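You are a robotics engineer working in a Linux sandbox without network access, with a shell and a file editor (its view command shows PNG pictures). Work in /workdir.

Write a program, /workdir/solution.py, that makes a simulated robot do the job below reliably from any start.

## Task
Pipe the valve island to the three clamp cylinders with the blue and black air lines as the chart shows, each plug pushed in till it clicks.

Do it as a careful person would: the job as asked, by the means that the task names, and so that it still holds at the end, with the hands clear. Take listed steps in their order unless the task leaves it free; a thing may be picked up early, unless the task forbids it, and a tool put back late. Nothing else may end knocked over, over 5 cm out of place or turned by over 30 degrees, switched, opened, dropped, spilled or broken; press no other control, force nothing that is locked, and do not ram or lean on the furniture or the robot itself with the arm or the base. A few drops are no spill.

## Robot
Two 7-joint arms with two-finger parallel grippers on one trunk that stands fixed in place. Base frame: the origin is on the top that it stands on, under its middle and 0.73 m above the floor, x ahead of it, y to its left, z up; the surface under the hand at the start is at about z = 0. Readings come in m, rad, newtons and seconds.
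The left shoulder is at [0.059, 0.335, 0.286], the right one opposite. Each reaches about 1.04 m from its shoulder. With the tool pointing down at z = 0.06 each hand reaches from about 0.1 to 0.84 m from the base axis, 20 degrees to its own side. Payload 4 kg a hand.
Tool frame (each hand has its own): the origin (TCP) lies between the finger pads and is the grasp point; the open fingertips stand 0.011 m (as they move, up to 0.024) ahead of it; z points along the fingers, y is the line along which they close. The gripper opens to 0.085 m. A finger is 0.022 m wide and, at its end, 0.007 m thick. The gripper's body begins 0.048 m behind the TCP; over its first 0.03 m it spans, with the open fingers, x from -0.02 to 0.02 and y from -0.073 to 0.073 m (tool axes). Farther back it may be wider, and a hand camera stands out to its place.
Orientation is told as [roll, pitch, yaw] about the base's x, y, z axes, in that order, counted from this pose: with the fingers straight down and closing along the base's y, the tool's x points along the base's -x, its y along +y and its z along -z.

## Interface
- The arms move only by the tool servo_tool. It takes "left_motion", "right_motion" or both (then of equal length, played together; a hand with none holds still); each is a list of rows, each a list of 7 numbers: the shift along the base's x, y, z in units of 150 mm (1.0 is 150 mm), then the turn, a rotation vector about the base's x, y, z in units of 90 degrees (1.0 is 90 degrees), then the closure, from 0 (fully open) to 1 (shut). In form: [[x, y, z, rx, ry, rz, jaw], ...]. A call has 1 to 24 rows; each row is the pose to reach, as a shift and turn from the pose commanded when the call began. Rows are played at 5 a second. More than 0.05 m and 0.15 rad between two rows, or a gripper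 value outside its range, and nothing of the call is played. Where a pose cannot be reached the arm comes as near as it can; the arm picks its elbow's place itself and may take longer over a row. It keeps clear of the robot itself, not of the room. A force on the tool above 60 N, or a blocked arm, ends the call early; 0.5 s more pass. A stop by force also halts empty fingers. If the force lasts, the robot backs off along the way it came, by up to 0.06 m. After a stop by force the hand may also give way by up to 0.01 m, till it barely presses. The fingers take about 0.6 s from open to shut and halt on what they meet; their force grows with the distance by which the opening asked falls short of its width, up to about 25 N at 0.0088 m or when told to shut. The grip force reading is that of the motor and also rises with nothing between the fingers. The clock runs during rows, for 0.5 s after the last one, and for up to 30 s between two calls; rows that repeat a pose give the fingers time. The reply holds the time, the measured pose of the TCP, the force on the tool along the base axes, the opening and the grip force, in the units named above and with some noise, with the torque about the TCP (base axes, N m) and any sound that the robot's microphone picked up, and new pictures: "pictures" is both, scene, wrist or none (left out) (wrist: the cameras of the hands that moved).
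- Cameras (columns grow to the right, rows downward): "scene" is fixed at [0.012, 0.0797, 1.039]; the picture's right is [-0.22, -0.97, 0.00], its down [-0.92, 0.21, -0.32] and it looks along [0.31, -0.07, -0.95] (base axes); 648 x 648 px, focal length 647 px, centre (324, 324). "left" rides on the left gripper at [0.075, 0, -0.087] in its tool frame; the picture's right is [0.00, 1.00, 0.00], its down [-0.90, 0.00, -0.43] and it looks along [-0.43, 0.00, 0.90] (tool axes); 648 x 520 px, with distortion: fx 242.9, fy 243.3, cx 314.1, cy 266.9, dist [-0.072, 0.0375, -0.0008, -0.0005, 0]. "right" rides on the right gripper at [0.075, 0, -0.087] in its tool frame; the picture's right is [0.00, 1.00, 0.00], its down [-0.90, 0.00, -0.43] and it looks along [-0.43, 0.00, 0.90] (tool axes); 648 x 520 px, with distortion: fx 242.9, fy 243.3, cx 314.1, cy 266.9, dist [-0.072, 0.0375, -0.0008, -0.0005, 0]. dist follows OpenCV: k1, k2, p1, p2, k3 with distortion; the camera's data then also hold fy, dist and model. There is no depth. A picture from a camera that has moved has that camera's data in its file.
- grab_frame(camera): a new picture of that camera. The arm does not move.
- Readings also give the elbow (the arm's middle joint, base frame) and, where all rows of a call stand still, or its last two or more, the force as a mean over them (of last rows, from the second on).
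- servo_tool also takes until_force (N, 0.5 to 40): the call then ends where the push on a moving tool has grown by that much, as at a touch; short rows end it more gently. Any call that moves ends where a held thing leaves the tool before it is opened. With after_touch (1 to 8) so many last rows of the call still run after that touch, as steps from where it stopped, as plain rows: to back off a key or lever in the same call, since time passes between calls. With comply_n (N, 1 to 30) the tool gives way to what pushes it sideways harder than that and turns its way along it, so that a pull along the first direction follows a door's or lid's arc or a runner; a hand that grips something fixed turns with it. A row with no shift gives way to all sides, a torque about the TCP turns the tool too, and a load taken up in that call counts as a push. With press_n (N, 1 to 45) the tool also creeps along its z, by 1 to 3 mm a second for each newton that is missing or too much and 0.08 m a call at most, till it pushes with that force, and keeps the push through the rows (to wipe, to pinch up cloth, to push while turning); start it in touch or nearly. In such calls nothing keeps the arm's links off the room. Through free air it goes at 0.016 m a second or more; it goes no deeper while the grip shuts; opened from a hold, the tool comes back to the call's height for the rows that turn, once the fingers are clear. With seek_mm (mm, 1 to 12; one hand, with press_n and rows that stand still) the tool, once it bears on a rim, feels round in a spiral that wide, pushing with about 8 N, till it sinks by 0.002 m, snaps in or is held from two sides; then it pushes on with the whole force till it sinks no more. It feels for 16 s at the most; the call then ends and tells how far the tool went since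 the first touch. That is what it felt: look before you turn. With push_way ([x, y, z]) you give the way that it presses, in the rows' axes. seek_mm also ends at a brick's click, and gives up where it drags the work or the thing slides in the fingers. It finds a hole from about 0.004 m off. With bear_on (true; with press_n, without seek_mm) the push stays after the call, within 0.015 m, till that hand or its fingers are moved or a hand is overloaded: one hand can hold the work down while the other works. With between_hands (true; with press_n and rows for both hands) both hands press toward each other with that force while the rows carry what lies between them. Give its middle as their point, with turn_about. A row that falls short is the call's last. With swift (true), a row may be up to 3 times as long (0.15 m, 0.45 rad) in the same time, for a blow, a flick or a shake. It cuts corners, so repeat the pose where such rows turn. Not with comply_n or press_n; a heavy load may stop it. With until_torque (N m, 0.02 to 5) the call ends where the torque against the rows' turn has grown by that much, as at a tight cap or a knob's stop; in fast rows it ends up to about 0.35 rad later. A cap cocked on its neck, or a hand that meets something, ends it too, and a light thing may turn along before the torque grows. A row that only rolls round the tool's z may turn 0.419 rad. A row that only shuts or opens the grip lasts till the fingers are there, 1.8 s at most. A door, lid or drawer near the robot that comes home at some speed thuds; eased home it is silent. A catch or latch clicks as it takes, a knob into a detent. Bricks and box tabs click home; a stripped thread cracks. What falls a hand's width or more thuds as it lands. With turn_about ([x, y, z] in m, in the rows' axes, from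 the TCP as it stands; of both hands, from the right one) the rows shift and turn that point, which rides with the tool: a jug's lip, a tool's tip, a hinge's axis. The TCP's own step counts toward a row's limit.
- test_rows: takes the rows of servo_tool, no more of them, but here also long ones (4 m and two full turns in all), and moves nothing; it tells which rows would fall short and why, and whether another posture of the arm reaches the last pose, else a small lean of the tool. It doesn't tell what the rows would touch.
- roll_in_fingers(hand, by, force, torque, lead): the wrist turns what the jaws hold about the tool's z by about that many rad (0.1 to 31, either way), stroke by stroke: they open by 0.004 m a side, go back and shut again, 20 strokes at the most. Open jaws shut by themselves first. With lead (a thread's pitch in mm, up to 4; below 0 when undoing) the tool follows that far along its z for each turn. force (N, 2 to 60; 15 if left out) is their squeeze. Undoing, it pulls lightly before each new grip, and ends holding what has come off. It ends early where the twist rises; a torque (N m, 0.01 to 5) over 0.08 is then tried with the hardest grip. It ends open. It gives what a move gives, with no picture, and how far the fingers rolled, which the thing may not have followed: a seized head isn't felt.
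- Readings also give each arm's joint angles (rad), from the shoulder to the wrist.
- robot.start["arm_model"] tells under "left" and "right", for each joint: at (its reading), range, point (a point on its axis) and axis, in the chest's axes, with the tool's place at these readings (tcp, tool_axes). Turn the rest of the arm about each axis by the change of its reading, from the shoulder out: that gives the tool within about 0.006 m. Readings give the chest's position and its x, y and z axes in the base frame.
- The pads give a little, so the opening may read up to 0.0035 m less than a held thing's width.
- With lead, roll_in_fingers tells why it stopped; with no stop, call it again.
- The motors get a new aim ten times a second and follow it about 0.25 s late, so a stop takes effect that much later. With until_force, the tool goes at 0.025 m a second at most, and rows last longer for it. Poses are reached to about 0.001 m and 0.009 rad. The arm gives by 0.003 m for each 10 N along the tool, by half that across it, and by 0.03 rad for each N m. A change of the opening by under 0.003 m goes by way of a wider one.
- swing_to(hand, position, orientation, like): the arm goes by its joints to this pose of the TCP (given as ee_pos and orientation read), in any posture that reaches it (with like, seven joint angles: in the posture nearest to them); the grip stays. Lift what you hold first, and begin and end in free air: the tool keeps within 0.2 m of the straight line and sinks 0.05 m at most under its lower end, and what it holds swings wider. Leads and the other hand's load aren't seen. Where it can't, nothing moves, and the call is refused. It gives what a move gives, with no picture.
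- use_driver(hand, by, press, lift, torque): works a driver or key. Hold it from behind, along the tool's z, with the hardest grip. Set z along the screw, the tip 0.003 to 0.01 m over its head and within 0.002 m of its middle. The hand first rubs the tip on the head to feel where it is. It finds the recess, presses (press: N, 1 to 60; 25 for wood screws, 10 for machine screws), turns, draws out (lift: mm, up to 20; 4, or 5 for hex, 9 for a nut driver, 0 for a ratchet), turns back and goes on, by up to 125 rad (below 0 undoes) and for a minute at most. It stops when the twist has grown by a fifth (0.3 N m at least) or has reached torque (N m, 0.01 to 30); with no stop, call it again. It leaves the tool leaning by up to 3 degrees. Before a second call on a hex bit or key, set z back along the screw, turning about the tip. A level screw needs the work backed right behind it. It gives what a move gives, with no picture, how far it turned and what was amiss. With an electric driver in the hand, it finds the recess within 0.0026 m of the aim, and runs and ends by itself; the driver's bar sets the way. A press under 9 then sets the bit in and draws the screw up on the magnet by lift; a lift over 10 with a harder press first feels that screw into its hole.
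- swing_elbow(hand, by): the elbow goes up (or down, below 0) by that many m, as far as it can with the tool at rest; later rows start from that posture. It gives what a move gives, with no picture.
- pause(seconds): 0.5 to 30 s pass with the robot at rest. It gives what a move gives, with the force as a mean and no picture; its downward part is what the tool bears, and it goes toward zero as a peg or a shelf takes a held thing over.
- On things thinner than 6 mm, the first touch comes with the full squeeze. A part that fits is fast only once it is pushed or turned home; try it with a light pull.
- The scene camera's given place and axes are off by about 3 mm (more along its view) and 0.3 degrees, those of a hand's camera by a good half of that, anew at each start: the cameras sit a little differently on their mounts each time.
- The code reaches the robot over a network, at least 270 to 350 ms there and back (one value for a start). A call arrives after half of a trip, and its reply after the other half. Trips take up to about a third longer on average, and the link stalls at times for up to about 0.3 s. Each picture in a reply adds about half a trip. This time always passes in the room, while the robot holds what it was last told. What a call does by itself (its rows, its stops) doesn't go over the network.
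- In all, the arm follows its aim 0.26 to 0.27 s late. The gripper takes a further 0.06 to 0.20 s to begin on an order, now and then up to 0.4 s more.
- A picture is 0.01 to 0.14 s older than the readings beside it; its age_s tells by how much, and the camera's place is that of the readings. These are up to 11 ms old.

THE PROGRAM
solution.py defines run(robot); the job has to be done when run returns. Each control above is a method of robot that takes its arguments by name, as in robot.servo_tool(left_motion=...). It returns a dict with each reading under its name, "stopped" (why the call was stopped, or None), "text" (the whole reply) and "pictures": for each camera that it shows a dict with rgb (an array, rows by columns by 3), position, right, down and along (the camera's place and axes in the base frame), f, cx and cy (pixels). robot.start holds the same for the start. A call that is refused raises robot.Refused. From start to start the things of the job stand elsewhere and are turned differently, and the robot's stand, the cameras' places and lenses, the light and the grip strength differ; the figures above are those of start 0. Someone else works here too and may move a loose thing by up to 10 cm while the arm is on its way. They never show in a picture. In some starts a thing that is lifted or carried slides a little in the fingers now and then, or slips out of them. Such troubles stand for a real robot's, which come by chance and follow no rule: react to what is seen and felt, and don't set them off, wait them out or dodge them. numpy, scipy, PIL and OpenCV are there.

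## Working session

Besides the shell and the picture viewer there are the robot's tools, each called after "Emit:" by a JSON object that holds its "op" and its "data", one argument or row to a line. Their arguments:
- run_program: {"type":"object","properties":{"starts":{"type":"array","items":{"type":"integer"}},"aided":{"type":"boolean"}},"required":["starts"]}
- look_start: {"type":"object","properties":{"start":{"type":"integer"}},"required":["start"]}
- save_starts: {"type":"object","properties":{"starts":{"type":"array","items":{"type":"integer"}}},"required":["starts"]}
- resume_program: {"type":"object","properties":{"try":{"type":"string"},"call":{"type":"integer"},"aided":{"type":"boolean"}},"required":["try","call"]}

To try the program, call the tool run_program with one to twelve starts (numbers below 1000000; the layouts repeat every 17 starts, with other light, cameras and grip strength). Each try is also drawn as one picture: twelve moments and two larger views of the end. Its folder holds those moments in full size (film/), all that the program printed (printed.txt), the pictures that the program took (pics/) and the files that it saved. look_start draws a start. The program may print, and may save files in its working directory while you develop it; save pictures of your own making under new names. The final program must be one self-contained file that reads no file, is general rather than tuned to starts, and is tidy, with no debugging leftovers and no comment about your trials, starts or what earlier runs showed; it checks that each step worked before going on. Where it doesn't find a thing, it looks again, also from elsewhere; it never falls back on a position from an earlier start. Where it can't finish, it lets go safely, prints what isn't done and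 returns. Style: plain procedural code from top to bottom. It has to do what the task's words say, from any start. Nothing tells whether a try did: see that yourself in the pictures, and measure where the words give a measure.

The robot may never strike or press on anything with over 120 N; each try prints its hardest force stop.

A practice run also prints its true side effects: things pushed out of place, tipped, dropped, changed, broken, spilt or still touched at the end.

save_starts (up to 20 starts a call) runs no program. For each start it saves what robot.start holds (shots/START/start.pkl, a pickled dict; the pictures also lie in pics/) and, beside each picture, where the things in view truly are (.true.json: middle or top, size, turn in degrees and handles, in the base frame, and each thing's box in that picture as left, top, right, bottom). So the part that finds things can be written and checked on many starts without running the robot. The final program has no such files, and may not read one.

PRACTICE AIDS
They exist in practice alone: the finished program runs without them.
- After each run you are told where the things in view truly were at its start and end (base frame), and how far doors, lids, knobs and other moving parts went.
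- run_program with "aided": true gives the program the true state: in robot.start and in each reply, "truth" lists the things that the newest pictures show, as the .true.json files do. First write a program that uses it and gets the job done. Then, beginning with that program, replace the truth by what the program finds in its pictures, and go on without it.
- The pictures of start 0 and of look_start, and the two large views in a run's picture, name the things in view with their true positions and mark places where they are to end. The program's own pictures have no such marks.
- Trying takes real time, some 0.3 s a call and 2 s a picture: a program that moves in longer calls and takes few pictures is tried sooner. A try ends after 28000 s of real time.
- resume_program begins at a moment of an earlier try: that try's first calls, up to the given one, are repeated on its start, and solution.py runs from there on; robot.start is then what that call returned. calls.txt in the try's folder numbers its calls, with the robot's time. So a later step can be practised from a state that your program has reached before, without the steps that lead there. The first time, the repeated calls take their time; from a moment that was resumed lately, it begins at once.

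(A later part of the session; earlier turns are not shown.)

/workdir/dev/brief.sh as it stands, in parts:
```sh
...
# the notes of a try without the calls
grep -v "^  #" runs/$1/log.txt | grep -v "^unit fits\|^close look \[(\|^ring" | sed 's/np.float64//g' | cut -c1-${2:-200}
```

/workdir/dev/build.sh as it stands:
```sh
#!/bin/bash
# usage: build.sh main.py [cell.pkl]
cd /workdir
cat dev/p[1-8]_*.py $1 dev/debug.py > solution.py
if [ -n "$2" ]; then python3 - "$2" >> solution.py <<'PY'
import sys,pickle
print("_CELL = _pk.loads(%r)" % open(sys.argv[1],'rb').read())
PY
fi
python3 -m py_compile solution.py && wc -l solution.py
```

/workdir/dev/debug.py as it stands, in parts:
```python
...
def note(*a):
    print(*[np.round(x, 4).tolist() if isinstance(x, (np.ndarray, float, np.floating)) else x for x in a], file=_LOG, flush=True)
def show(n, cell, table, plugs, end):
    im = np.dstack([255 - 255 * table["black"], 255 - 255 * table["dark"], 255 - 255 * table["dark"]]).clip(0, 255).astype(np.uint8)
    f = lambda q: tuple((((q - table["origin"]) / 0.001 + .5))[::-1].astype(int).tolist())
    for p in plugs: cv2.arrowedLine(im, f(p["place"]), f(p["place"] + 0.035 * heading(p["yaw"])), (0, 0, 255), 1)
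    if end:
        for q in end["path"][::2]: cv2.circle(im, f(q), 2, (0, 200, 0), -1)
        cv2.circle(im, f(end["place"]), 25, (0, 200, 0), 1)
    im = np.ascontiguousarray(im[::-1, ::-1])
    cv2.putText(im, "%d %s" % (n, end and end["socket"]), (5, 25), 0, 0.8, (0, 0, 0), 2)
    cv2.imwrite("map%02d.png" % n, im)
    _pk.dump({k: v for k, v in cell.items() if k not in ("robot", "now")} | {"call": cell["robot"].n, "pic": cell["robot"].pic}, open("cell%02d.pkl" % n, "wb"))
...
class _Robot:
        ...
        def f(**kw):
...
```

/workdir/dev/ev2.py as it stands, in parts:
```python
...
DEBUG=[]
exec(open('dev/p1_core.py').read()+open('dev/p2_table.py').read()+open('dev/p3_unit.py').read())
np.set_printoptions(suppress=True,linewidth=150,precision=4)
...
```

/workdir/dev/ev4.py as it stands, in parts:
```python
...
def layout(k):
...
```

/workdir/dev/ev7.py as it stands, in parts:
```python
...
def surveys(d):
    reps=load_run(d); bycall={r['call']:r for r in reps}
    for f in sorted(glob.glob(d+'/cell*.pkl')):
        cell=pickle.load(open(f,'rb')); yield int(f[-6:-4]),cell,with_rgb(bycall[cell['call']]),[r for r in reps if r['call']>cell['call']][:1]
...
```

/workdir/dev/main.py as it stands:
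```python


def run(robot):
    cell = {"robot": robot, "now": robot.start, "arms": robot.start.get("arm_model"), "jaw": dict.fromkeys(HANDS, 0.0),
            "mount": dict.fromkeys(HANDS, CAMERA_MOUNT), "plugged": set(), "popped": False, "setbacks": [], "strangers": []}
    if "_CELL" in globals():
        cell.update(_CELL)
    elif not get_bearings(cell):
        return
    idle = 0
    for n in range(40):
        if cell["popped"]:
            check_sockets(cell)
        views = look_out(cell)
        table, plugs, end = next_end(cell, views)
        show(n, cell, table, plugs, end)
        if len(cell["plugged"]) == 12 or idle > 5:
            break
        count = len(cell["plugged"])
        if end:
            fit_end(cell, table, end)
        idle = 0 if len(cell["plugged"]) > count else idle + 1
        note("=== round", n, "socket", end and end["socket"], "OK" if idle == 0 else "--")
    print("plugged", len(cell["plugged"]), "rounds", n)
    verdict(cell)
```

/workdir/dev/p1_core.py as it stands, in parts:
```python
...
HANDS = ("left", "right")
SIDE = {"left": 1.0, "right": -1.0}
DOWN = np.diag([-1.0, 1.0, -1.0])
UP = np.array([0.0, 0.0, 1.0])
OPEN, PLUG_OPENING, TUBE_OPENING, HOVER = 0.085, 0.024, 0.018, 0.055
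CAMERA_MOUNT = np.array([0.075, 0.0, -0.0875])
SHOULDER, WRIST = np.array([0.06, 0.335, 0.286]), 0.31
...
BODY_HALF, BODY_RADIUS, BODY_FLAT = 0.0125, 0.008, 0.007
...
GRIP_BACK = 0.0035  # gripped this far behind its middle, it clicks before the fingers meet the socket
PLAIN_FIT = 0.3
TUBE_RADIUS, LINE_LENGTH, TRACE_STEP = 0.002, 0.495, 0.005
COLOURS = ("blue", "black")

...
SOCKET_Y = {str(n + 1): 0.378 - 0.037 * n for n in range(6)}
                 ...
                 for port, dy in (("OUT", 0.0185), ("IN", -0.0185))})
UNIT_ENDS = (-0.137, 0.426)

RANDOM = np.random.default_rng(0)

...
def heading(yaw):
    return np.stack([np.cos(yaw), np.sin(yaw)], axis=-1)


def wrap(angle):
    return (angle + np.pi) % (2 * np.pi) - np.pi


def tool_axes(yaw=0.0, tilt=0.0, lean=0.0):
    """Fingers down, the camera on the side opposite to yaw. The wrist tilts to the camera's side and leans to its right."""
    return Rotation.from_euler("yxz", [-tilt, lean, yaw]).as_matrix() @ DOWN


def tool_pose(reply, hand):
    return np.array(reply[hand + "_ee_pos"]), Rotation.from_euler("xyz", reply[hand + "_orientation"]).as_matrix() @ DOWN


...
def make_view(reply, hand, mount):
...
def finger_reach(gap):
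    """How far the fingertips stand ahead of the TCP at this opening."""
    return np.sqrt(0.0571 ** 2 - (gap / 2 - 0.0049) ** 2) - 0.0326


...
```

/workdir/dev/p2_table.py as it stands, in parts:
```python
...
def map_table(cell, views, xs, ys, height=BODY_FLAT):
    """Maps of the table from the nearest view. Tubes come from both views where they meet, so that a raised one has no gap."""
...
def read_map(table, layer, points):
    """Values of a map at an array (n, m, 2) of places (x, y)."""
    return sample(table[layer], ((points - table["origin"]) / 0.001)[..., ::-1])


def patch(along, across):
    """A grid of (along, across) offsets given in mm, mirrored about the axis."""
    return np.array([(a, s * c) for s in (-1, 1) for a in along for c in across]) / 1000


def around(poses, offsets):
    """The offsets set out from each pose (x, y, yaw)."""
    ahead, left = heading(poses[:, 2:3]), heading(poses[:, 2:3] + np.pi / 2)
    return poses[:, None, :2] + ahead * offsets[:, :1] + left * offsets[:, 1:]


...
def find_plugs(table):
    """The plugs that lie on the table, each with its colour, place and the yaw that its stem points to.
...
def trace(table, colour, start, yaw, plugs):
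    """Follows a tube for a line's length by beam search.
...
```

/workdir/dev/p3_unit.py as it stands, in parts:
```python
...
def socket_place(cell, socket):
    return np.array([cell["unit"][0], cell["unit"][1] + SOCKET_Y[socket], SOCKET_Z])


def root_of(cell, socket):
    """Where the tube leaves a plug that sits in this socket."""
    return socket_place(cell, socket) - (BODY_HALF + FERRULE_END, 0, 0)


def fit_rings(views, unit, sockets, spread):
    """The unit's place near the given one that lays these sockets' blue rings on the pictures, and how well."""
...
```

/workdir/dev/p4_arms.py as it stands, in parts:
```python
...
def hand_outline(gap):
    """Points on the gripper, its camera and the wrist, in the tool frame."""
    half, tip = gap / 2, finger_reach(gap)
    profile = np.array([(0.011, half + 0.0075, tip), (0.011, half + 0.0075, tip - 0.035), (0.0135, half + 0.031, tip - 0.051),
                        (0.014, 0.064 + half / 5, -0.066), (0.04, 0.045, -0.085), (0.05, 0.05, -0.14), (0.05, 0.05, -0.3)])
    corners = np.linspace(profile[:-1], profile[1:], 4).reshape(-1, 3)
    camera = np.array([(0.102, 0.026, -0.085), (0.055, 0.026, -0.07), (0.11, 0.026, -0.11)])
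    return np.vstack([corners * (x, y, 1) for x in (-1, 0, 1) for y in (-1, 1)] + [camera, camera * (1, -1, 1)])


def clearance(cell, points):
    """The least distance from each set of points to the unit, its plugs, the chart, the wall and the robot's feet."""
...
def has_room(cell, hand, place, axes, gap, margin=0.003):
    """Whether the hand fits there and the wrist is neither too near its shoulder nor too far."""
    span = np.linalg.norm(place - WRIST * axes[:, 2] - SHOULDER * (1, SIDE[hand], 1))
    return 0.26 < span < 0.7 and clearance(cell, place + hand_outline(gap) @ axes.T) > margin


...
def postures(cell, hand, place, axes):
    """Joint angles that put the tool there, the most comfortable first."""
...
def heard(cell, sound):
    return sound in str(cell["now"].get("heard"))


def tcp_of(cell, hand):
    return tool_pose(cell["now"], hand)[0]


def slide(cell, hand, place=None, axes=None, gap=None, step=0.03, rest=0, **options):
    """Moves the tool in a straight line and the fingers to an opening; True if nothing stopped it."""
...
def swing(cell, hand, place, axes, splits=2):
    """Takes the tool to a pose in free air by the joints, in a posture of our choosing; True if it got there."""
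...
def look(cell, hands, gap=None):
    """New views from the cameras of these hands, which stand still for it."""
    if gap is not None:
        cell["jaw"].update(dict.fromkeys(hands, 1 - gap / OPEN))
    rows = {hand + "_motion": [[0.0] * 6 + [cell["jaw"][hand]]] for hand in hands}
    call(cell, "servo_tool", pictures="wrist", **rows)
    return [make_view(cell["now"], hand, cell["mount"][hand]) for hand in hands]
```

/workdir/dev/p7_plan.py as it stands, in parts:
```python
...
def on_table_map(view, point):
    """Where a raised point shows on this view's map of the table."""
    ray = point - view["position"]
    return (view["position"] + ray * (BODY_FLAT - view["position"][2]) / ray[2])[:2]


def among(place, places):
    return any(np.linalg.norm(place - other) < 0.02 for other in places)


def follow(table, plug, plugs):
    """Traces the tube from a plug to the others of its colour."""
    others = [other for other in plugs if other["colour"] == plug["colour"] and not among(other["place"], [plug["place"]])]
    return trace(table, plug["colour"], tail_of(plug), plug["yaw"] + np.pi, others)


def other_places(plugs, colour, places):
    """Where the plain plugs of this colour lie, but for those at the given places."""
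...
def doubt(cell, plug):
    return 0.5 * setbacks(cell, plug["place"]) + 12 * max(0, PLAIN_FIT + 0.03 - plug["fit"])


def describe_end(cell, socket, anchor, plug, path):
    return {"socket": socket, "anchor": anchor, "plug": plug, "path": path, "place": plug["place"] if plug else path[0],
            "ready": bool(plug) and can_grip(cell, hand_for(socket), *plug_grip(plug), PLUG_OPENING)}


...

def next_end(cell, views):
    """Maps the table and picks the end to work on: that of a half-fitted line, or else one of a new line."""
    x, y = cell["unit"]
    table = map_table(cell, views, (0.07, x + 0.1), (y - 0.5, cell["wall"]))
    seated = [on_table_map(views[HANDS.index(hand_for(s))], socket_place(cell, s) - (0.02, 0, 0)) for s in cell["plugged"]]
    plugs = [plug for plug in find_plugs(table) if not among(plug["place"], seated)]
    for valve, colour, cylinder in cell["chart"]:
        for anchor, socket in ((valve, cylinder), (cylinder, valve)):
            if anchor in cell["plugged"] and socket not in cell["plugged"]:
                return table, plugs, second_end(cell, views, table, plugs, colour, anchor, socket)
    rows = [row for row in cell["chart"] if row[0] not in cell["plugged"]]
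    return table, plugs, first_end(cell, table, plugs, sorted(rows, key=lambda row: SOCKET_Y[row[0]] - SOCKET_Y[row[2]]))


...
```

View /workdir/v/a.png

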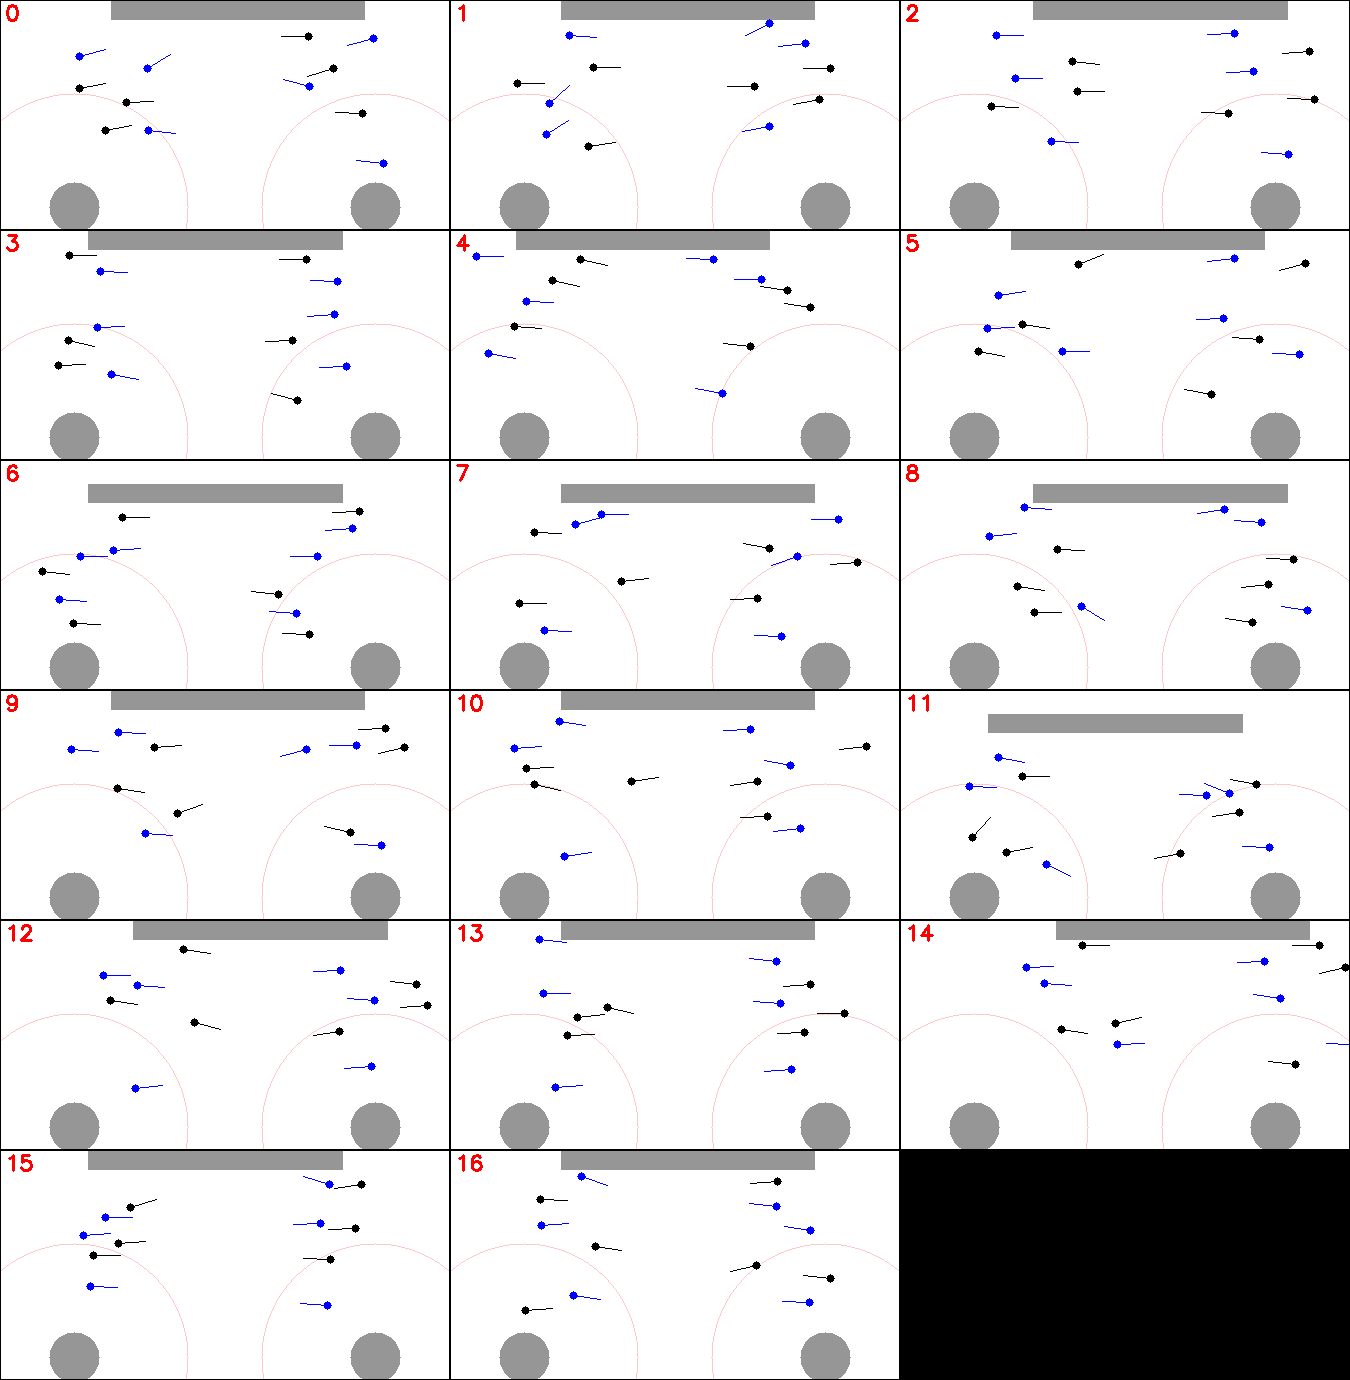

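```bash
cd /workdir; mkdir -p dev/old17 && cp dev/p*.py dev/main.py dev/old17/
python3 - <<'EOF'
import re
s=open('dev/p1_core.py').read()
s=s.replace("OPEN, PLUG_OPENING, TUBE_OPENING, HOVER = 0.085, 0.024, 0.018, 0.055","OPEN, PLUG_OPENING, HOVER = 0.085, 0.024, 0.055")
s=s.replace("""PLAIN_FIT = 0.3
TUBE_RADIUS, LINE_LENGTH, TRACE_STEP = 0.002, 0.495, 0.005
""","""PLAIN_FIT = 0.3
LINE_LENGTH, TRACE_STEP = 0.495, 0.005
""")
open('dev/p1_core.py','w').write(s)

s=open('dev/p4_arms.py').read()
s=s.replace('''    span = np.linalg.norm(place - WRIST * axes[:, 2] - SHOULDER * (1, SIDE[hand], 1))
    return 0.26 < span < 0.7 and clearance(cell, place + hand_outline(gap) @ axes.T) > margin
''','''    if not 0.254 < np.linalg.norm(place - WRIST * axes[:, 2] - SHOULDER * (1, SIDE[hand], 1)) < 0.7:
        return False
    outline = place + hand_outline(gap) @ axes.T
    return outline[-6:, 2].min() > 0.018 and clearance(cell, outline) > margin
''')
s=s.replace('"""Points on the gripper, its camera and the wrist, in the tool frame."""','"""Points on the gripper and the wrist, and last six on the camera, in the tool frame."""')
open('dev/p4_arms.py','w').write(s)
EOF
cat > dev/p5_pick.py <<'EOF'


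def make_way(cell, hand, place, axes):
    """Moves the other hand aside if it stands near where this one is to go."""
    other = HANDS[1 - HANDS.index(hand)]
    inmost = SIDE[hand] * min(SIDE[hand] * place[1], SIDE[hand] * (place[1] - WRIST * axes[1, 2]))
    if SIDE[hand] * (inmost - tcp_of(cell, other)[1]) < 0.22:
        aside = min(inmost - 0.28 * SIDE[hand], cell["wall"] - 0.14)
        swing(cell, other, np.array([0.33, aside, 0.36]), tool_axes(0.9 * SIDE[other]))


def lookout(cell, hand, shift=0.0):
    """The pose from which a hand's camera sees its half of the table."""
    x, y = cell["unit"] + (-0.17, 0.15 + 0.21 * SIDE[hand]) + shift
    return np.array([x, y, 0.32]), tool_axes(0.14 * SIDE[hand])


def look_out(cell, shift=0.0):
    """Takes both hands to their lookouts, the one that stands aside last, and gives their views."""
    for hand in sorted(HANDS, key=lambda h: SIDE[h] * (tcp_of(cell, h)[1] - cell["unit"][1] - 0.15)):
        place, axes = lookout(cell, hand, shift)
        if np.linalg.norm(tcp_of(cell, hand) - place) > 0.005 and not swing(cell, hand, place, axes):
            slide(cell, hand, tcp_of(cell, hand) + (0, 0, 0.06))
            swing(cell, hand, place, axes)
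    return look(cell, HANDS, OPEN)


# ---------------------------------------------------------------- picking and placing

def plug_grip(plug, tilt=0.0, lean=0.0):
    """The TCP and the tool's axes that put a lying plug between the pads, the fingertips just off the table."""
    axes = tool_axes(plug["yaw"], tilt, lean)
    ahead, _, up = (tool_axes(plug["yaw"], 0, lean) @ DOWN).T
    height = 0.001 + 0.011 * abs(axes[2, 0]) + 0.0155 * abs(axes[2, 1])
    tips = np.r_[plug["place"], BODY_FLAT] + (0.005 * np.sin(tilt) - GRIP_BACK) * ahead + (height - BODY_FLAT) / up[2] * up
    return tips - finger_reach(0.016) * axes[:, 2], axes


def grip_options(cell, hand, plug, margin=0.003):
    """Yields (awkwardness, tilt, lean) for the grips on a lying plug that this hand has room for, the easiest first.

    Leaning grips hold less well, and one that tilts towards the stem can't be brought to a socket."""
    across = plug["place"][1] - cell["unit"][1]
    if across > -0.02 if hand == "left" else across < 0.28:
        slants = itertools.product(np.radians(range(-40, 41, 5)), np.radians(range(-20, 21, 5)))
        for cost, tilt, lean in sorted((abs(t) + 2.5 * abs(l) + 0.7 * (t < -0.1), t, l) for t, l in slants):
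            place, axes = plug_grip(plug, tilt, lean)
            if all(has_room(cell, hand, place + rise * UP, axes, PLUG_OPENING, margin) for rise in (0, HOVER)):
                yield cost, tilt, lean


def awkwardness(cell, hand, plug, margin=0.003):
    return next(grip_options(cell, hand, plug, margin), [np.inf])[0]


def clutter(table, plug, across=(12, 15, 18)):
    """How much lies this many mm beside a plug, where the fingers go down."""
    beside = read_map(table, "dark", around(np.r_[plug["place"], plug["yaw"]][None], patch(range(-15, 13, 3), across)))
    return float((beside - 0.15).clip(0).mean())


def setbacks(cell, place, radius=0.03):
    """How often something was tried in vain at this place."""
    return sum(np.linalg.norm(place - earlier) < radius for earlier in cell["setbacks"])


def let_go(cell, hand):
    """Opens the fingers and draws them up off the plug."""
    slide(cell, hand, gap=PLUG_OPENING + 0.002)
    tcp, turn = tool_pose(cell["now"], hand)
    slide(cell, hand, tcp + 0.08 * (UP - turn[2, 1] * turn[:, 1]))


def holds_plug(cell, hand):
    return 0.0125 < cell["now"][hand + "_finger_gap"] < 0.0185


def hover_over(cell, hand, plug):
    """Takes the hand over a plug, slanted for its easiest grip; True if it got there."""
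    for _, tilt, lean in itertools.islice(grip_options(cell, hand, plug), 12):
        place, axes = plug_grip(plug, tilt, lean)
        if postures(cell, hand, place, axes):
            note("hover", hand, plug["place"], round(np.degrees(plug["yaw"])), "tilt", round(np.degrees(tilt)), "lean", round(np.degrees(lean)))
            make_way(cell, hand, place, axes)
            return swing(cell, hand, place + HOVER * UP, axes)
    return False


def look_closely(cell, hand, plug):
    """The plug as seen from just above it; None if it isn't there."""
    x, y = plug["place"]
    table = map_table(cell, look(cell, [hand], PLUG_OPENING), (x - 0.08, x + 0.08), (y - 0.08, y + 0.08))
    near = [p for p in find_plugs(table) if p["colour"] == plug["colour"]
            and np.linalg.norm(p["place"] - plug["place"]) < 0.015 and abs(wrap(p["yaw"] - plug["yaw"])) < 0.7]
    note("close look", [(np.round((p["place"] - plug["place"]) * 1000, 1).tolist(), round(np.degrees(wrap(p["yaw"] - plug["yaw"]))), round(p["fit"], 2)) for p in near])
    return near[0] if near else None


def pick_plug(cell, hand, plug):
    """Takes a plug from the table with its stem pointing away from the camera.

    Gives the grip: its tilt, the plug's place in the tool frame and the pose where it was taken. None if that failed."""
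    plug = hover_over(cell, hand, plug) and look_closely(cell, hand, plug)
    option = plug and next(grip_options(cell, hand, plug), None)
    if not option:
        return None
    place, axes = plug_grip(plug, *option[1:])
    if np.abs(axes - tool_pose(cell["now"], hand)[1]).max() > 0.15:
        swing(cell, hand, place + HOVER * UP, axes)
    if slide(cell, hand, place + 0.014 * UP, axes) and not slide(cell, hand, place, step=0.004, until_force=9):
        slide(cell, hand, tcp_of(cell, hand) + 0.001 * UP)
    if np.linalg.norm(tcp_of(cell, hand) - place) < 0.0055 and slide(cell, hand, gap=0) and holds_plug(cell, hand):
        tcp, turn = tool_pose(cell["now"], hand)
        hold = (np.r_[plug["place"], BODY_FLAT] - tcp) @ turn * (1, 0, 1)
        note("grip", round(np.degrees(option[1])), round(np.degrees(option[2])), "hold", hold * 1000, "off", (tcp - place) * 1000, cell["now"][hand + "_finger_gap"])
        slide(cell, hand, tcp + 0.07 * UP)
        if holds_plug(cell, hand):
            return {"tilt": option[1], "hold": hold, "taken": (tcp, turn)}
    note("pick failed", (tcp_of(cell, hand) - place) * 1000, cell["now"][hand + "_finger_gap"])
    let_go(cell, hand)
    return None


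def lay_down(cell, hand, place, axes):
    if holds_plug(cell, hand) and swing(cell, hand, place + HOVER * UP, axes):
        slide(cell, hand, place + 0.002 * UP, step=0.01, until_force=9)
    let_go(cell, hand)


def beyond_line(cell, anchor, place):
    """How far this place lies outside the reach of a line that hangs from anchor."""
    return np.linalg.norm(place - root_of(cell, anchor)[:2]) - LINE_LENGTH if anchor else -1


def bare_spot(cell, table, hand, plug, anchor, tilt):
    """The pose that lays the held plug on a bare spot nearby, where this hand can grip it afresh and upright."""
    shifts, spots = np.arange(-0.18, 0.181, 0.02), [(np.inf, plug)]
    for shift in itertools.product(shifts, shifts):
        spot = dict(plug, place=plug["place"] + shift, yaw=1.3 * SIDE[hand])
        if (beyond_line(cell, anchor, spot["place"]) < -0.03 and SIDE[hand] * (spot["place"][1] - cell["unit"][1] - 0.15) > -0.05
                and all(has_room(cell, hand, *plug_grip(spot, t), PLUG_OPENING, 0.015) for t in (tilt, 0, -0.05, 0.05))):
            cost = np.linalg.norm(shift) + 0.5 * SIDE[hand] * shift[1] + 0.1 * setbacks(cell, spot["place"])
            spots.append((cost + 10 * clutter(table, spot, range(0, 28, 3)), spot))
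    return plug_grip(min(spots, key=lambda spot: spot[0])[1], tilt)


def trailed(cell, anchor, plug):
    """A line's loose plug as it will lie once the other end has been taken to anchor."""
    pull, away = beyond_line(cell, anchor, plug["place"]), plug["place"] - root_of(cell, anchor)[:2]
    yaw = np.arctan2(away[1], away[0])
    return plug if pull < 0.01 else dict(plug, place=plug["place"] - pull * heading(yaw), yaw=yaw)


def tow(cell, table, hand, anchor, mate):
    """Raises the held end of a line so that its far plug slides to where the other hand can grip it. Gives that place."""
    other, goals = HANDS[1 - HANDS.index(hand)], []
    for pull, yaw in itertools.product((0.06, 0.1, 0.15, 0.2, 0.28), np.arange(-np.pi, np.pi, np.pi / 8)):
        spot = {"place": mate["place"] - pull * heading(yaw), "yaw": yaw}
        left_at = trailed(cell, anchor, spot)
        askew = abs(wrap(yaw - SIDE[other] * np.pi / 2))
        if askew < 2:
            goals.append((3 * pull + 0.3 * askew + awkwardness(cell, other, left_at, 0.025) + 0.5 * setbacks(cell, left_at["place"], 0.05)
                          + 3 * clutter(table, left_at, range(0, 28, 3)), pull, spot))
    for (cost, pull, spot), reach in itertools.product(sorted(goals, key=lambda goal: goal[0]), (0.3, 0.22, 0.15, 0.38)):
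        axes = tool_axes(spot["yaw"] + np.pi)
        over = spot["place"] - reach * heading(spot["yaw"])
        low, high = [np.r_[over, 0.025 + np.sqrt(max(0.01, (LINE_LENGTH + 0.03) ** 2 - span ** 2))] for span in (reach + pull + 0.02, reach)]
        if cost < np.inf and all(has_room(cell, hand, p, axes, 0.016, 0.03) and postures(cell, hand, p, axes) for p in (low, high)):
            note("tow", mate["place"], "to", spot["place"], round(np.degrees(spot["yaw"])), "cost", cost, "hand", low, high)
            make_way(cell, hand, low, axes)
            if swing(cell, hand, low, axes):
                slide(cell, hand, high, step=0.008, until_force=4)
            return trailed(cell, anchor, spot)["place"]
    return mate["place"]
EOF
cat > dev/p6_plug.py <<'EOF'


# ---------------------------------------------------------------- plugging in

def hand_for(socket):
    return "left" if socket.isdigit() else "right"


def pulls_taut(cell, hand, anchor):
    """Whether the held plug is on the line that hangs from anchor: drawn away from there, that line gets taut."""
    root = root_of(cell, anchor) + 0.018 * UP
    for slant in (0.15, 0.25, 0.35, 0.45):
        away = np.array([-np.sin(slant), SIDE[hand] * np.cos(slant), 0.06])
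        axes = tool_axes(np.arctan2(away[1], away[0]))
        start, end = root + (LINE_LENGTH - 0.04) * away, root + (LINE_LENGTH + 0.05) * away
        if has_room(cell, hand, end, axes, 0.016, 0.02) and postures(cell, hand, end, axes) and swing(cell, hand, start, axes):
            taut = not slide(cell, hand, end, step=0.004, until_force=3)
            note("taut", np.linalg.norm(tcp_of(cell, hand) - root), taut)
            slide(cell, hand, start)
            return taut
    return None


def seated_pose(cell, socket, grip):
    """The TCP and axes with which this grip holds its plug home in a socket, rolled as little as room allows; or None."""
    for roll in sorted(np.arange(-0.75, 0.76, 0.15), key=abs):
        axes = tool_axes(0, grip["tilt"], roll)
        home = socket_place(cell, socket) - (BODY_HALF, 0, 0) - axes @ grip["hold"]
        if all(has_room(cell, hand_for(socket), home + shift, axes, PLUG_OPENING, 0.001)
               for shift in ((-0.004, 0, 0), BEFORE, ABOVE)) and postures(cell, hand_for(socket), home + BEFORE, axes):
            note("seat", socket, "tilt", round(np.degrees(grip["tilt"])), "roll", round(np.degrees(roll)))
            return home, axes
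    return None


def line_up(cell, hand, place, axes):
    """Brings the TCP to within a hair of this place across the sockets' axis."""
    for _ in range(3):
        if np.abs(tcp_of(cell, hand) - place)[1:].max() > 0.0007:
            slide(cell, hand, place, axes)


def push(cell, hand):
    """Pushes the held plug ahead till it is stopped; True if it clicked."""
    slide(cell, hand, tcp_of(cell, hand) + (0.044, 0, 0), step=0.002, until_force=18)
    return heard(cell, "snap")


def grip_seated(cell, hand, home, axes):
    """Takes a fresh grip, well back, on a plug that sits in its socket; True if one is there."""
    slide(cell, hand, gap=PLUG_OPENING)
    slide(cell, hand, home - (0.0055, 0, 0), axes, step=0.02)
    slide(cell, hand, gap=0)
    return holds_plug(cell, hand)


def plug_in(cell, socket, grip):
    """Puts the held plug into a socket; True if it clicked. If not, the hand backs off with it."""
    hand, pose = hand_for(socket), seated_pose(cell, socket, grip)
    if pose is None:
        return False
    home, axes = pose
    make_way(cell, hand, home, axes)
    if not (swing(cell, hand, home + ABOVE, axes) and holds_plug(cell, hand)):
        return False
    slide(cell, hand, home + BEFORE, axes, step=0.02)
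    unit, fit = fit_rings(look(cell, [hand]), cell["unit"], [socket], 0.005)
    note("ring", (unit - cell["unit"]) * 1000, fit)
    if fit > 0.4:
        home[1] += unit[1] - cell["unit"][1]
        cell["unit"][1] = unit[1]
    line_up(cell, hand, home + BEFORE, axes)
    clicked = holds_plug(cell, hand) and push(cell, hand)
    note("depth", (tcp_of(cell, hand) - home) * 1000, clicked)
    if not clicked and holds_plug(cell, hand) and tcp_of(cell, hand)[0] < home[0] - 0.005:
        slide(cell, hand, press_n=16, seek_mm=5, push_way=[1, 0, 0])
        clicked = heard(cell, "snap")
        note("seek depth", (tcp_of(cell, hand) - home) * 1000, clicked)
    for _ in range(2):
        if not clicked and holds_plug(cell, hand) and tcp_of(cell, hand)[0] > home[0] - 0.005:
            clicked = grip_seated(cell, hand, home, axes) and push(cell, hand)
            note("home depth", (tcp_of(cell, hand) - home) * 1000, clicked)
    if not clicked:
        slide(cell, hand, home + BEFORE, step=0.01)
        slide(cell, hand, home + ABOVE)
    return clicked


def reach_for_seated(cell, socket):
    """Grips the plug in a socket and gives that grip; None, and the socket counts as free, if the fingers find none."""
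    hand, grip = hand_for(socket), {"tilt": 0.0, "hold": np.array([-GRIP_BACK, 0, 0.0185])}
    cell["plugged"].remove(socket)
    home, axes = socket_place(cell, socket) - (BODY_HALF, 0, 0) - DOWN @ grip["hold"], DOWN
    make_way(cell, hand, home, axes)
    if not swing(cell, hand, home + (-0.0055, 0, 0.07), axes):
        cell["plugged"].add(socket)
        return None
    if grip_seated(cell, hand, home, axes):
        return dict(grip, hold=grip["hold"] - (0.0055, 0, 0))
    let_go(cell, hand)
    return None


def check_sockets(cell):
    """After a pop: feels for each fitted plug and pushes it home again, and notes the sockets that are empty."""
    cell["popped"] = False
    for socket in sorted(cell["plugged"], key=SOCKET_Y.get):
        if reach_for_seated(cell, socket):
            push(cell, hand_for(socket))
            cell["plugged"].add(socket)
            let_go(cell, hand_for(socket))


def unplug(cell, socket):
    """Draws the plug out of a socket again and gives the grip on it, or None."""
    hand, grip, popped = hand_for(socket), reach_for_seated(cell, socket), cell["popped"]
    if grip:
        slide(cell, hand, tcp_of(cell, hand) + BEFORE, step=0.004)
        slide(cell, hand, tcp_of(cell, hand) + ABOVE - BEFORE)
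        cell["popped"] = popped
    return grip


def fit_end(cell, table, end):
    """Plugs one end of a line into its socket. If a second end can't be had, the first is taken out to tow it clear."""
    socket, anchor, plug, mate = end["socket"], end["anchor"], end["plug"], end["mate"]
    stuck = anchor and (awkwardness(cell, hand_for(socket), plug) > 1.5 or setbacks(cell, plug["place"]) > 1)
    cell["setbacks"].append(plug["place"])
    if stuck:
        note("stuck: unplug", anchor)
        socket, anchor, mate = anchor, None, plug
        plug = dict(plug, place=root_of(cell, socket)[:2] - (0.08, 0))
    hand = hand_for(socket)
    grip = unplug(cell, socket) if stuck else pick_plug(cell, hand, plug)
    if grip is None:
        return
    if anchor and not end["sure"] and pulls_taut(cell, hand, anchor) is False:
        cell["strangers"] += [plug["place"]] * holds_plug(cell, hand)
        lay_down(cell, hand, *grip["taken"])
        return
    cell["begun"] = end["leaves"]
    if mate:
        cell["begun"]["near"] = tow(cell, table, hand, socket, mate)
    if plug_in(cell, socket, grip):
        cell["plugged"].add(socket)
        if not stuck:
            cell["setbacks"], cell["strangers"] = [], []
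        let_go(cell, hand)
    else:
        lay_down(cell, hand, *bare_spot(cell, table, hand, plug, anchor, grip["tilt"]))
EOF
python3 - <<'EOF'
s=open('/workdir/dev/p1_core.py').read()
s=s.replace("""UNIT_ENDS = (-0.137, 0.426)
""","""UNIT_ENDS = (-0.137, 0.426)
BEFORE, ABOVE = np.array([-0.021, 0, 0]), np.array([-0.033, 0, 0.05])  # the way to a socket, from the seated plug
""")
open('/workdir/dev/p1_core.py','w').write(s)
s=open('/workdir/dev/p7_plan.py').read()
a=s.index("def describe_end"); b=s.index("def next_end")
s=s[:a]+'''def loose_end(colour, path):
    """The plug that would lie at the end of this path."""
    along = path[-1] - path[-4]
    return {"colour": colour, "place": path[-1], "yaw": np.arctan2(along[1], along[0]), "fit": 0}


def first_end(cell, table, plugs, rows):
    """The best end to begin a new line with: lines near the unit first, before others hang over them.

    It names its mate if that has to be towed to where it can be gripped."""
    options = []
    for plug in plugs:
        row = next((row for row in rows if row[1] == plug["colour"]), None)
        if row is None:
            continue
        (score, path, found), *rest = follow(table, plug, plugs)
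        mate = found or loose_end(plug["colour"], path)
        rival = max([s for s, _, other in rest if other and not among(other["place"], [mate["place"]])], default=-99)
        for socket, far_socket in ((row[0], row[2]), (row[2], row[0])):
            left_at = trailed(cell, socket, mate)
            own, later = awkwardness(cell, hand_for(socket), plug), 1.2 * awkwardness(cell, hand_for(far_socket), left_at, 0.008)
            crosswise = SIDE[hand_for(socket)] * (plug["place"][1] - mate["place"][1]) < 0
            cost = (-8 * path[:, 0].mean() + 0.3 * (own + min(later, TOW_COST)) + crosswise + doubt(cell, plug)
                    + min(clutter(table, plug), 0.1) + 0.03 * max(0, -score - 20))
            leaves = {"near": left_at["place"], "others": other_places(plugs, plug["colour"], [plug["place"], mate["place"]]),
                      "sure": bool(found) and score > -22 and score > rival + 8}
            options.append((cost, {"socket": socket, "anchor": None, "plug": plug, "leaves": leaves,
                                   "path": path, "info": (round(own, 2), round(later, 2), round(score), round(rival)),  # DEBUG
                                   "mate": mate if later > TOW_COST else None}))
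    options.sort(key=lambda option: option[0])
    note("first end", [(round(float(c), 2), o["socket"], np.round(o["plug"]["place"], 3).tolist(), round(o["plug"]["fit"], 2), o["info"]) for c, o in options[:3]])
    return options[0][1] if options and options[0][0] < np.inf else None


def second_end(cell, views, table, plugs, colour, anchor, socket):
    """The loose end of the line that hangs from anchor: the plug that belongs to no other line."""
    begun, plugs = cell["begun"], [plug for plug in plugs if plug["colour"] == colour]
    loose = sum(c == colour and s not in cell["plugged"] for valve, c, port in cell["chart"] for s in (valve, port))
    calm = len(begun["others"]) == loose - 1 and all(among(other, [p["place"] for p in plugs]) for other in begun["others"])
    root = on_table_map(views[HANDS.index(hand_for(anchor))], root_of(cell, anchor))
    options = []
    for plug in plugs + [loose_end(colour, trace(table, colour, root, np.pi, [])[0][1])]:
        score, path, mate = follow(table, plug, plugs)[0]
        known = among(plug["place"], begun["others"])
        cost = (known + 4 * min(np.linalg.norm(plug["place"] - begun["near"]), 0.25) + 0.03 * bool(mate) * max(0, score + 35)
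                + doubt(cell, plug) + 2 * sum(among(plug["place"], [place]) for place in cell["strangers"])
                + 3 * (beyond_line(cell, anchor, plug["place"]) > 0.04))
        leaves = {"near": plug["place"], "others": other_places(plugs, colour, [plug["place"]]), "sure": True}
        options.append((cost, {"socket": socket, "anchor": anchor, "plug": plug, "leaves": leaves, "mate": None,
                               "path": path, "info": round(score),  # DEBUG
                               "sure": loose == 1 or (begun["sure"] and calm and not known)}))
    options.sort(key=lambda option: option[0])
    note("second end", anchor, socket, "calm", calm, begun["sure"], "near", begun["near"], [(round(float(c), 2), np.round(o["plug"]["place"], 3).tolist(), round(o["plug"]["fit"], 2), o["sure"], o["info"]) for c, o in options[:3]])
    return options[0][1]


'''+s[b:]
open('/workdir/dev/p7_plan.py','w').write(s)
s=open('/workdir/dev/p1_core.py').read()
s=s.replace("PLAIN_FIT = 0.3\n","PLAIN_FIT = 0.3\nTOW_COST = 0.8\n")
open('/workdir/dev/p1_core.py','w').write(s)
s=open('/workdir/dev/debug.py').read()
s=s.replace('cv2.circle(im, f(end["place"]), 25','cv2.circle(im, f(end["plug"]["place"]), 25')
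open('/workdir/dev/debug.py','w').write(s)
EOF
dev/build.sh dev/main.py
```

```text
1044 solution.py
```

```bash
cd /workdir; cat > dev/ev9.py <<'EOF'
__name__='x'
exec(open('/workdir/dev/ev4.py').read())
exec(open('/workdir/dev/ev7.py').read().split("if __name__")[0].split("\n",1)[1])
swing=lambda *a,**k: True
slide=lambda *a,**k: True
for d in ('017_start0','017_start1','017_start3','017_start7'):
    for n,cell,r,_ in surveys('/workdir/runs/'+d):
        if n>1: break
        cell['now']=r; t=time.time()
        views=[make_view(r,h,cell['mount'][h]) for h in HANDS]
        table,plugs,end=next_end(cell,views)
        print(d,n,len(plugs),round(time.time()-t,1)); t=time.time()
        if end['mate']: tow(cell,table,hand_for(end['socket']),end['socket'],end['mate']); print(time.time()-t)
        t=time.time(); print(bare_spot(cell,table,hand_for(end['socket']),end['plug'],None,0.3)[0],time.time()-t)
_n=note
for k in (0,4,6,8,14):
    cell,_=layout(k); out=[]
    for tilt in (-5,15,25,35,40):
        pl,ax=plug_grip({'place':np.zeros(2),'yaw':0},np.radians(tilt)); grip={'tilt':np.radians(tilt),'hold':(np.array([0,0,.007])-pl)@ax}
        row=[]
        for s in SOCKET_Y:
            cell['plugged']=set(SOCKET_Y)-{s}
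            note=lambda *a: row.append(a[-1])
            if seated_pose(cell,s,grip) is None: row.append('X')
        print(k,tilt,row)
EOF
python3 dev/ev9.py 2>&1 | sed 's/np.float64//g' | cut -c1-260
```

```text
first end [(-3.18, 'A OUT', [0.432, -0.331], 0.47, ((0.09), (0.0), -6, -43)), (-3.07, '3', [0.368, 0.173], 0.36, ((0.0), (0.37), -7, -53)), (-3.06, '3', [0.393, 0.324], 0.47, ((0.0), (0.0), -9, -45))]
017_start0 0 14 2.0
[ 0.3895 -0.3224  0.0276] 0.2179396152496338
first end [(-3.05, '3', [0.393, 0.325], 0.48, ((0.0), (0.0), -10, -15)), (-2.99, 'A OUT', [0.324, -0.186], 0.33, ((0.0), (0.0), -9, -50)), (-2.92, 'A OUT', [0.367, -0.334], 0.45, ((0.0), (0.0), -7, -48))]
017_start0 1 17 2.3
[0.3702 0.2357 0.0276] 0.1955428123474121
first end [(-3.16, 'A OUT', [0.423, -0.289], 0.45, ((0.22), (0.79), -17, -32)), (-3.16, '3', [0.442, 0.235], 0.4, ((0.65), (0.37), -17, -31)), (-2.89, 'B IN', [0.365, -0.345], 0.36, ((0.0), (0.0), -4, -52))]
017_start1 0 14 2.0
[ 0.3205 -0.2205  0.0276] 0.20082974433898926
first end [(-2.89, 'B IN', [0.365, -0.345], 0.37, ((0.0), (0.0), -8, -56)), (-2.88, '3', [0.428, 0.078], 0.41, ((0.31), (0.0), -8, -82)), (-2.82, '3', [0.289, 0.28], 0.43, ((0.09), inf, -19, -60))]
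017_start1 1 12 1.8
[ 0.4022 -0.3161  0.0276] 0.1937572956085205
first end [(-3.42, '6', [0.464, 0.345], 0.38, ((0.0), (2.2), -7, -66)), (-3.36, 'B IN', [0.452, -0.181], 0.36, ((0.87), (0.1), -7, -68)), (-3.26, '3', [0.428, 0.278], 0.46, ((0.22), (0.0), -10, -34))]
017_start3 0 13 1.9
tow [0.4522, -0.1809] to [0.3815, -0.1102] -45 cost 0.5356 hand [0.2259, 0.0454, 0.425] [0.2259, 0.0454, 0.5017]
1.1778128147125244
[0.4013 0.3165 0.0276] 0.2155768871307373
first end [(-3.26, '3', [0.427, 0.278], 0.41, ((0.22), (0.0), -10, -33)), (-3.17, 'A OUT', [0.404, -0.248], 0.46, ((0.0), (0.52), -9, -49)), (-2.88, '6', [0.455, 0.321], 0.38, ((0.0), inf, -5, -65))]
017_start3 1 15 2.1
[0.3846 0.249  0.0276] 0.20496273040771484
first end [(-2.88, 'A OUT', [0.386, -0.365], 0.45, ((0.0), (0.79), -14, -23)), (-2.76, 'B IN', [0.322, -0.211], 0.38, ((0.0), (0.0), -6, -57)), (-2.76, '6', [0.359, 0.312], 0.36, ((0.0), (0.0), -6, -44))]
017_start7 0 14 1.9
[ 0.344  -0.3363  0.0276] 0.1755831241607666
second end A OUT 3 calm False True near [0.3929, 0.1285] [(1.12, [0.393, 0.158], 0.35, False, -95), (1.72, [0.393, 0.158], 0.35, False, -15), (2.08, [0.3, -0.055], 0.23, False, -54)]
017_start7 1 13 1.5
[0.3108 0.1096 0.0276] 0.20052504539489746
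0 -5 [0, 0, 0, 0, 0, 0, 0, 0, 0, 0, 0, 0]
0 15 [0, 0, 0, 0, 0, 0, 0, 0, 0, 0, 0, 0]
0 25 [0, 0, 0, 0, 0, 0, 0, 0, 0, 0, 0, -9]
0 35 [9, 0, 0, 0, 0, 0, 0, 0, 0, -9, -17, -26]
0 40 [17, 9, 0, 0, 0, 0, 0, 0, -9, -17, -26, -34]
4 -5 [0, 0, 0, 0, 0, 0, 0, 0, 0, 0, 0, 0]
4 15 [0, 0, 0, 0, 0, 0, 0, 0, 0, 0, 0, 0]
4 25 [9, 0, 0, 0, 0, 0, 0, 0, 0, 0, 0, 0]
4 35 [34, 26, 17, 9, 0, 0, 0, 0, 0, 0, 0, -9]
4 40 ['X', 34, 26, 17, 9, 0, 0, 0, 0, 0, 0, -9]
6 -5 [0, 0, 0, 0, 0, 0, 0, 0, 0, 0, 0, 0]
6 15 [0, 0, 0, 0, 0, 0, 0, 0, 0, 0, 0, 0]
6 25 [17, 9, 9, 0, 0, 0, 0, 0, 0, 0, -9, -17]
6 35 [34, 26, 17, 9, 0, 0, 0, 0, 0, -9, -17, -26]
6 40 ['X', 26, 17, 9, 0, 0, 0, 0, 0, -9, -26, -34]
8 -5 [0, 0, 0, 0, 0, 0, 0, 0, 0, 0, 0, 0]
8 15 [0, 0, 0, 0, 0, 0, 0, 0, 0, 0, 0, 0]
8 25 [0, 0, 0, 0, 0, 0, 0, 0, -9, -17, -26, -34]
8 35 [9, 0, 0, 0, 0, 0, 0, -9, -17, -34, -43, 'X']
8 40 [17, 9, 0, 0, 0, 0, -9, -17, -26, -34, 'X', 'X']
14 -5 [0, 0, 0, 0, 0, 0, 0, 0, 0, 0, 0, 0]
14 15 [0, 0, 0, 0, 0, 0, 0, 0, 0, 0, 0, 0]
14 25 [0, 0, 0, 0, 0, 0, 0, 0, 0, -9, -17, 9]
14 35 [0, 0, 0, 0, 0, 0, 0, -9, -26, -34, 'X', 34]
14 40 [0, 0, 0, 0, 0, 0, -9, -17, -34, 'X', 'X', 43]
```

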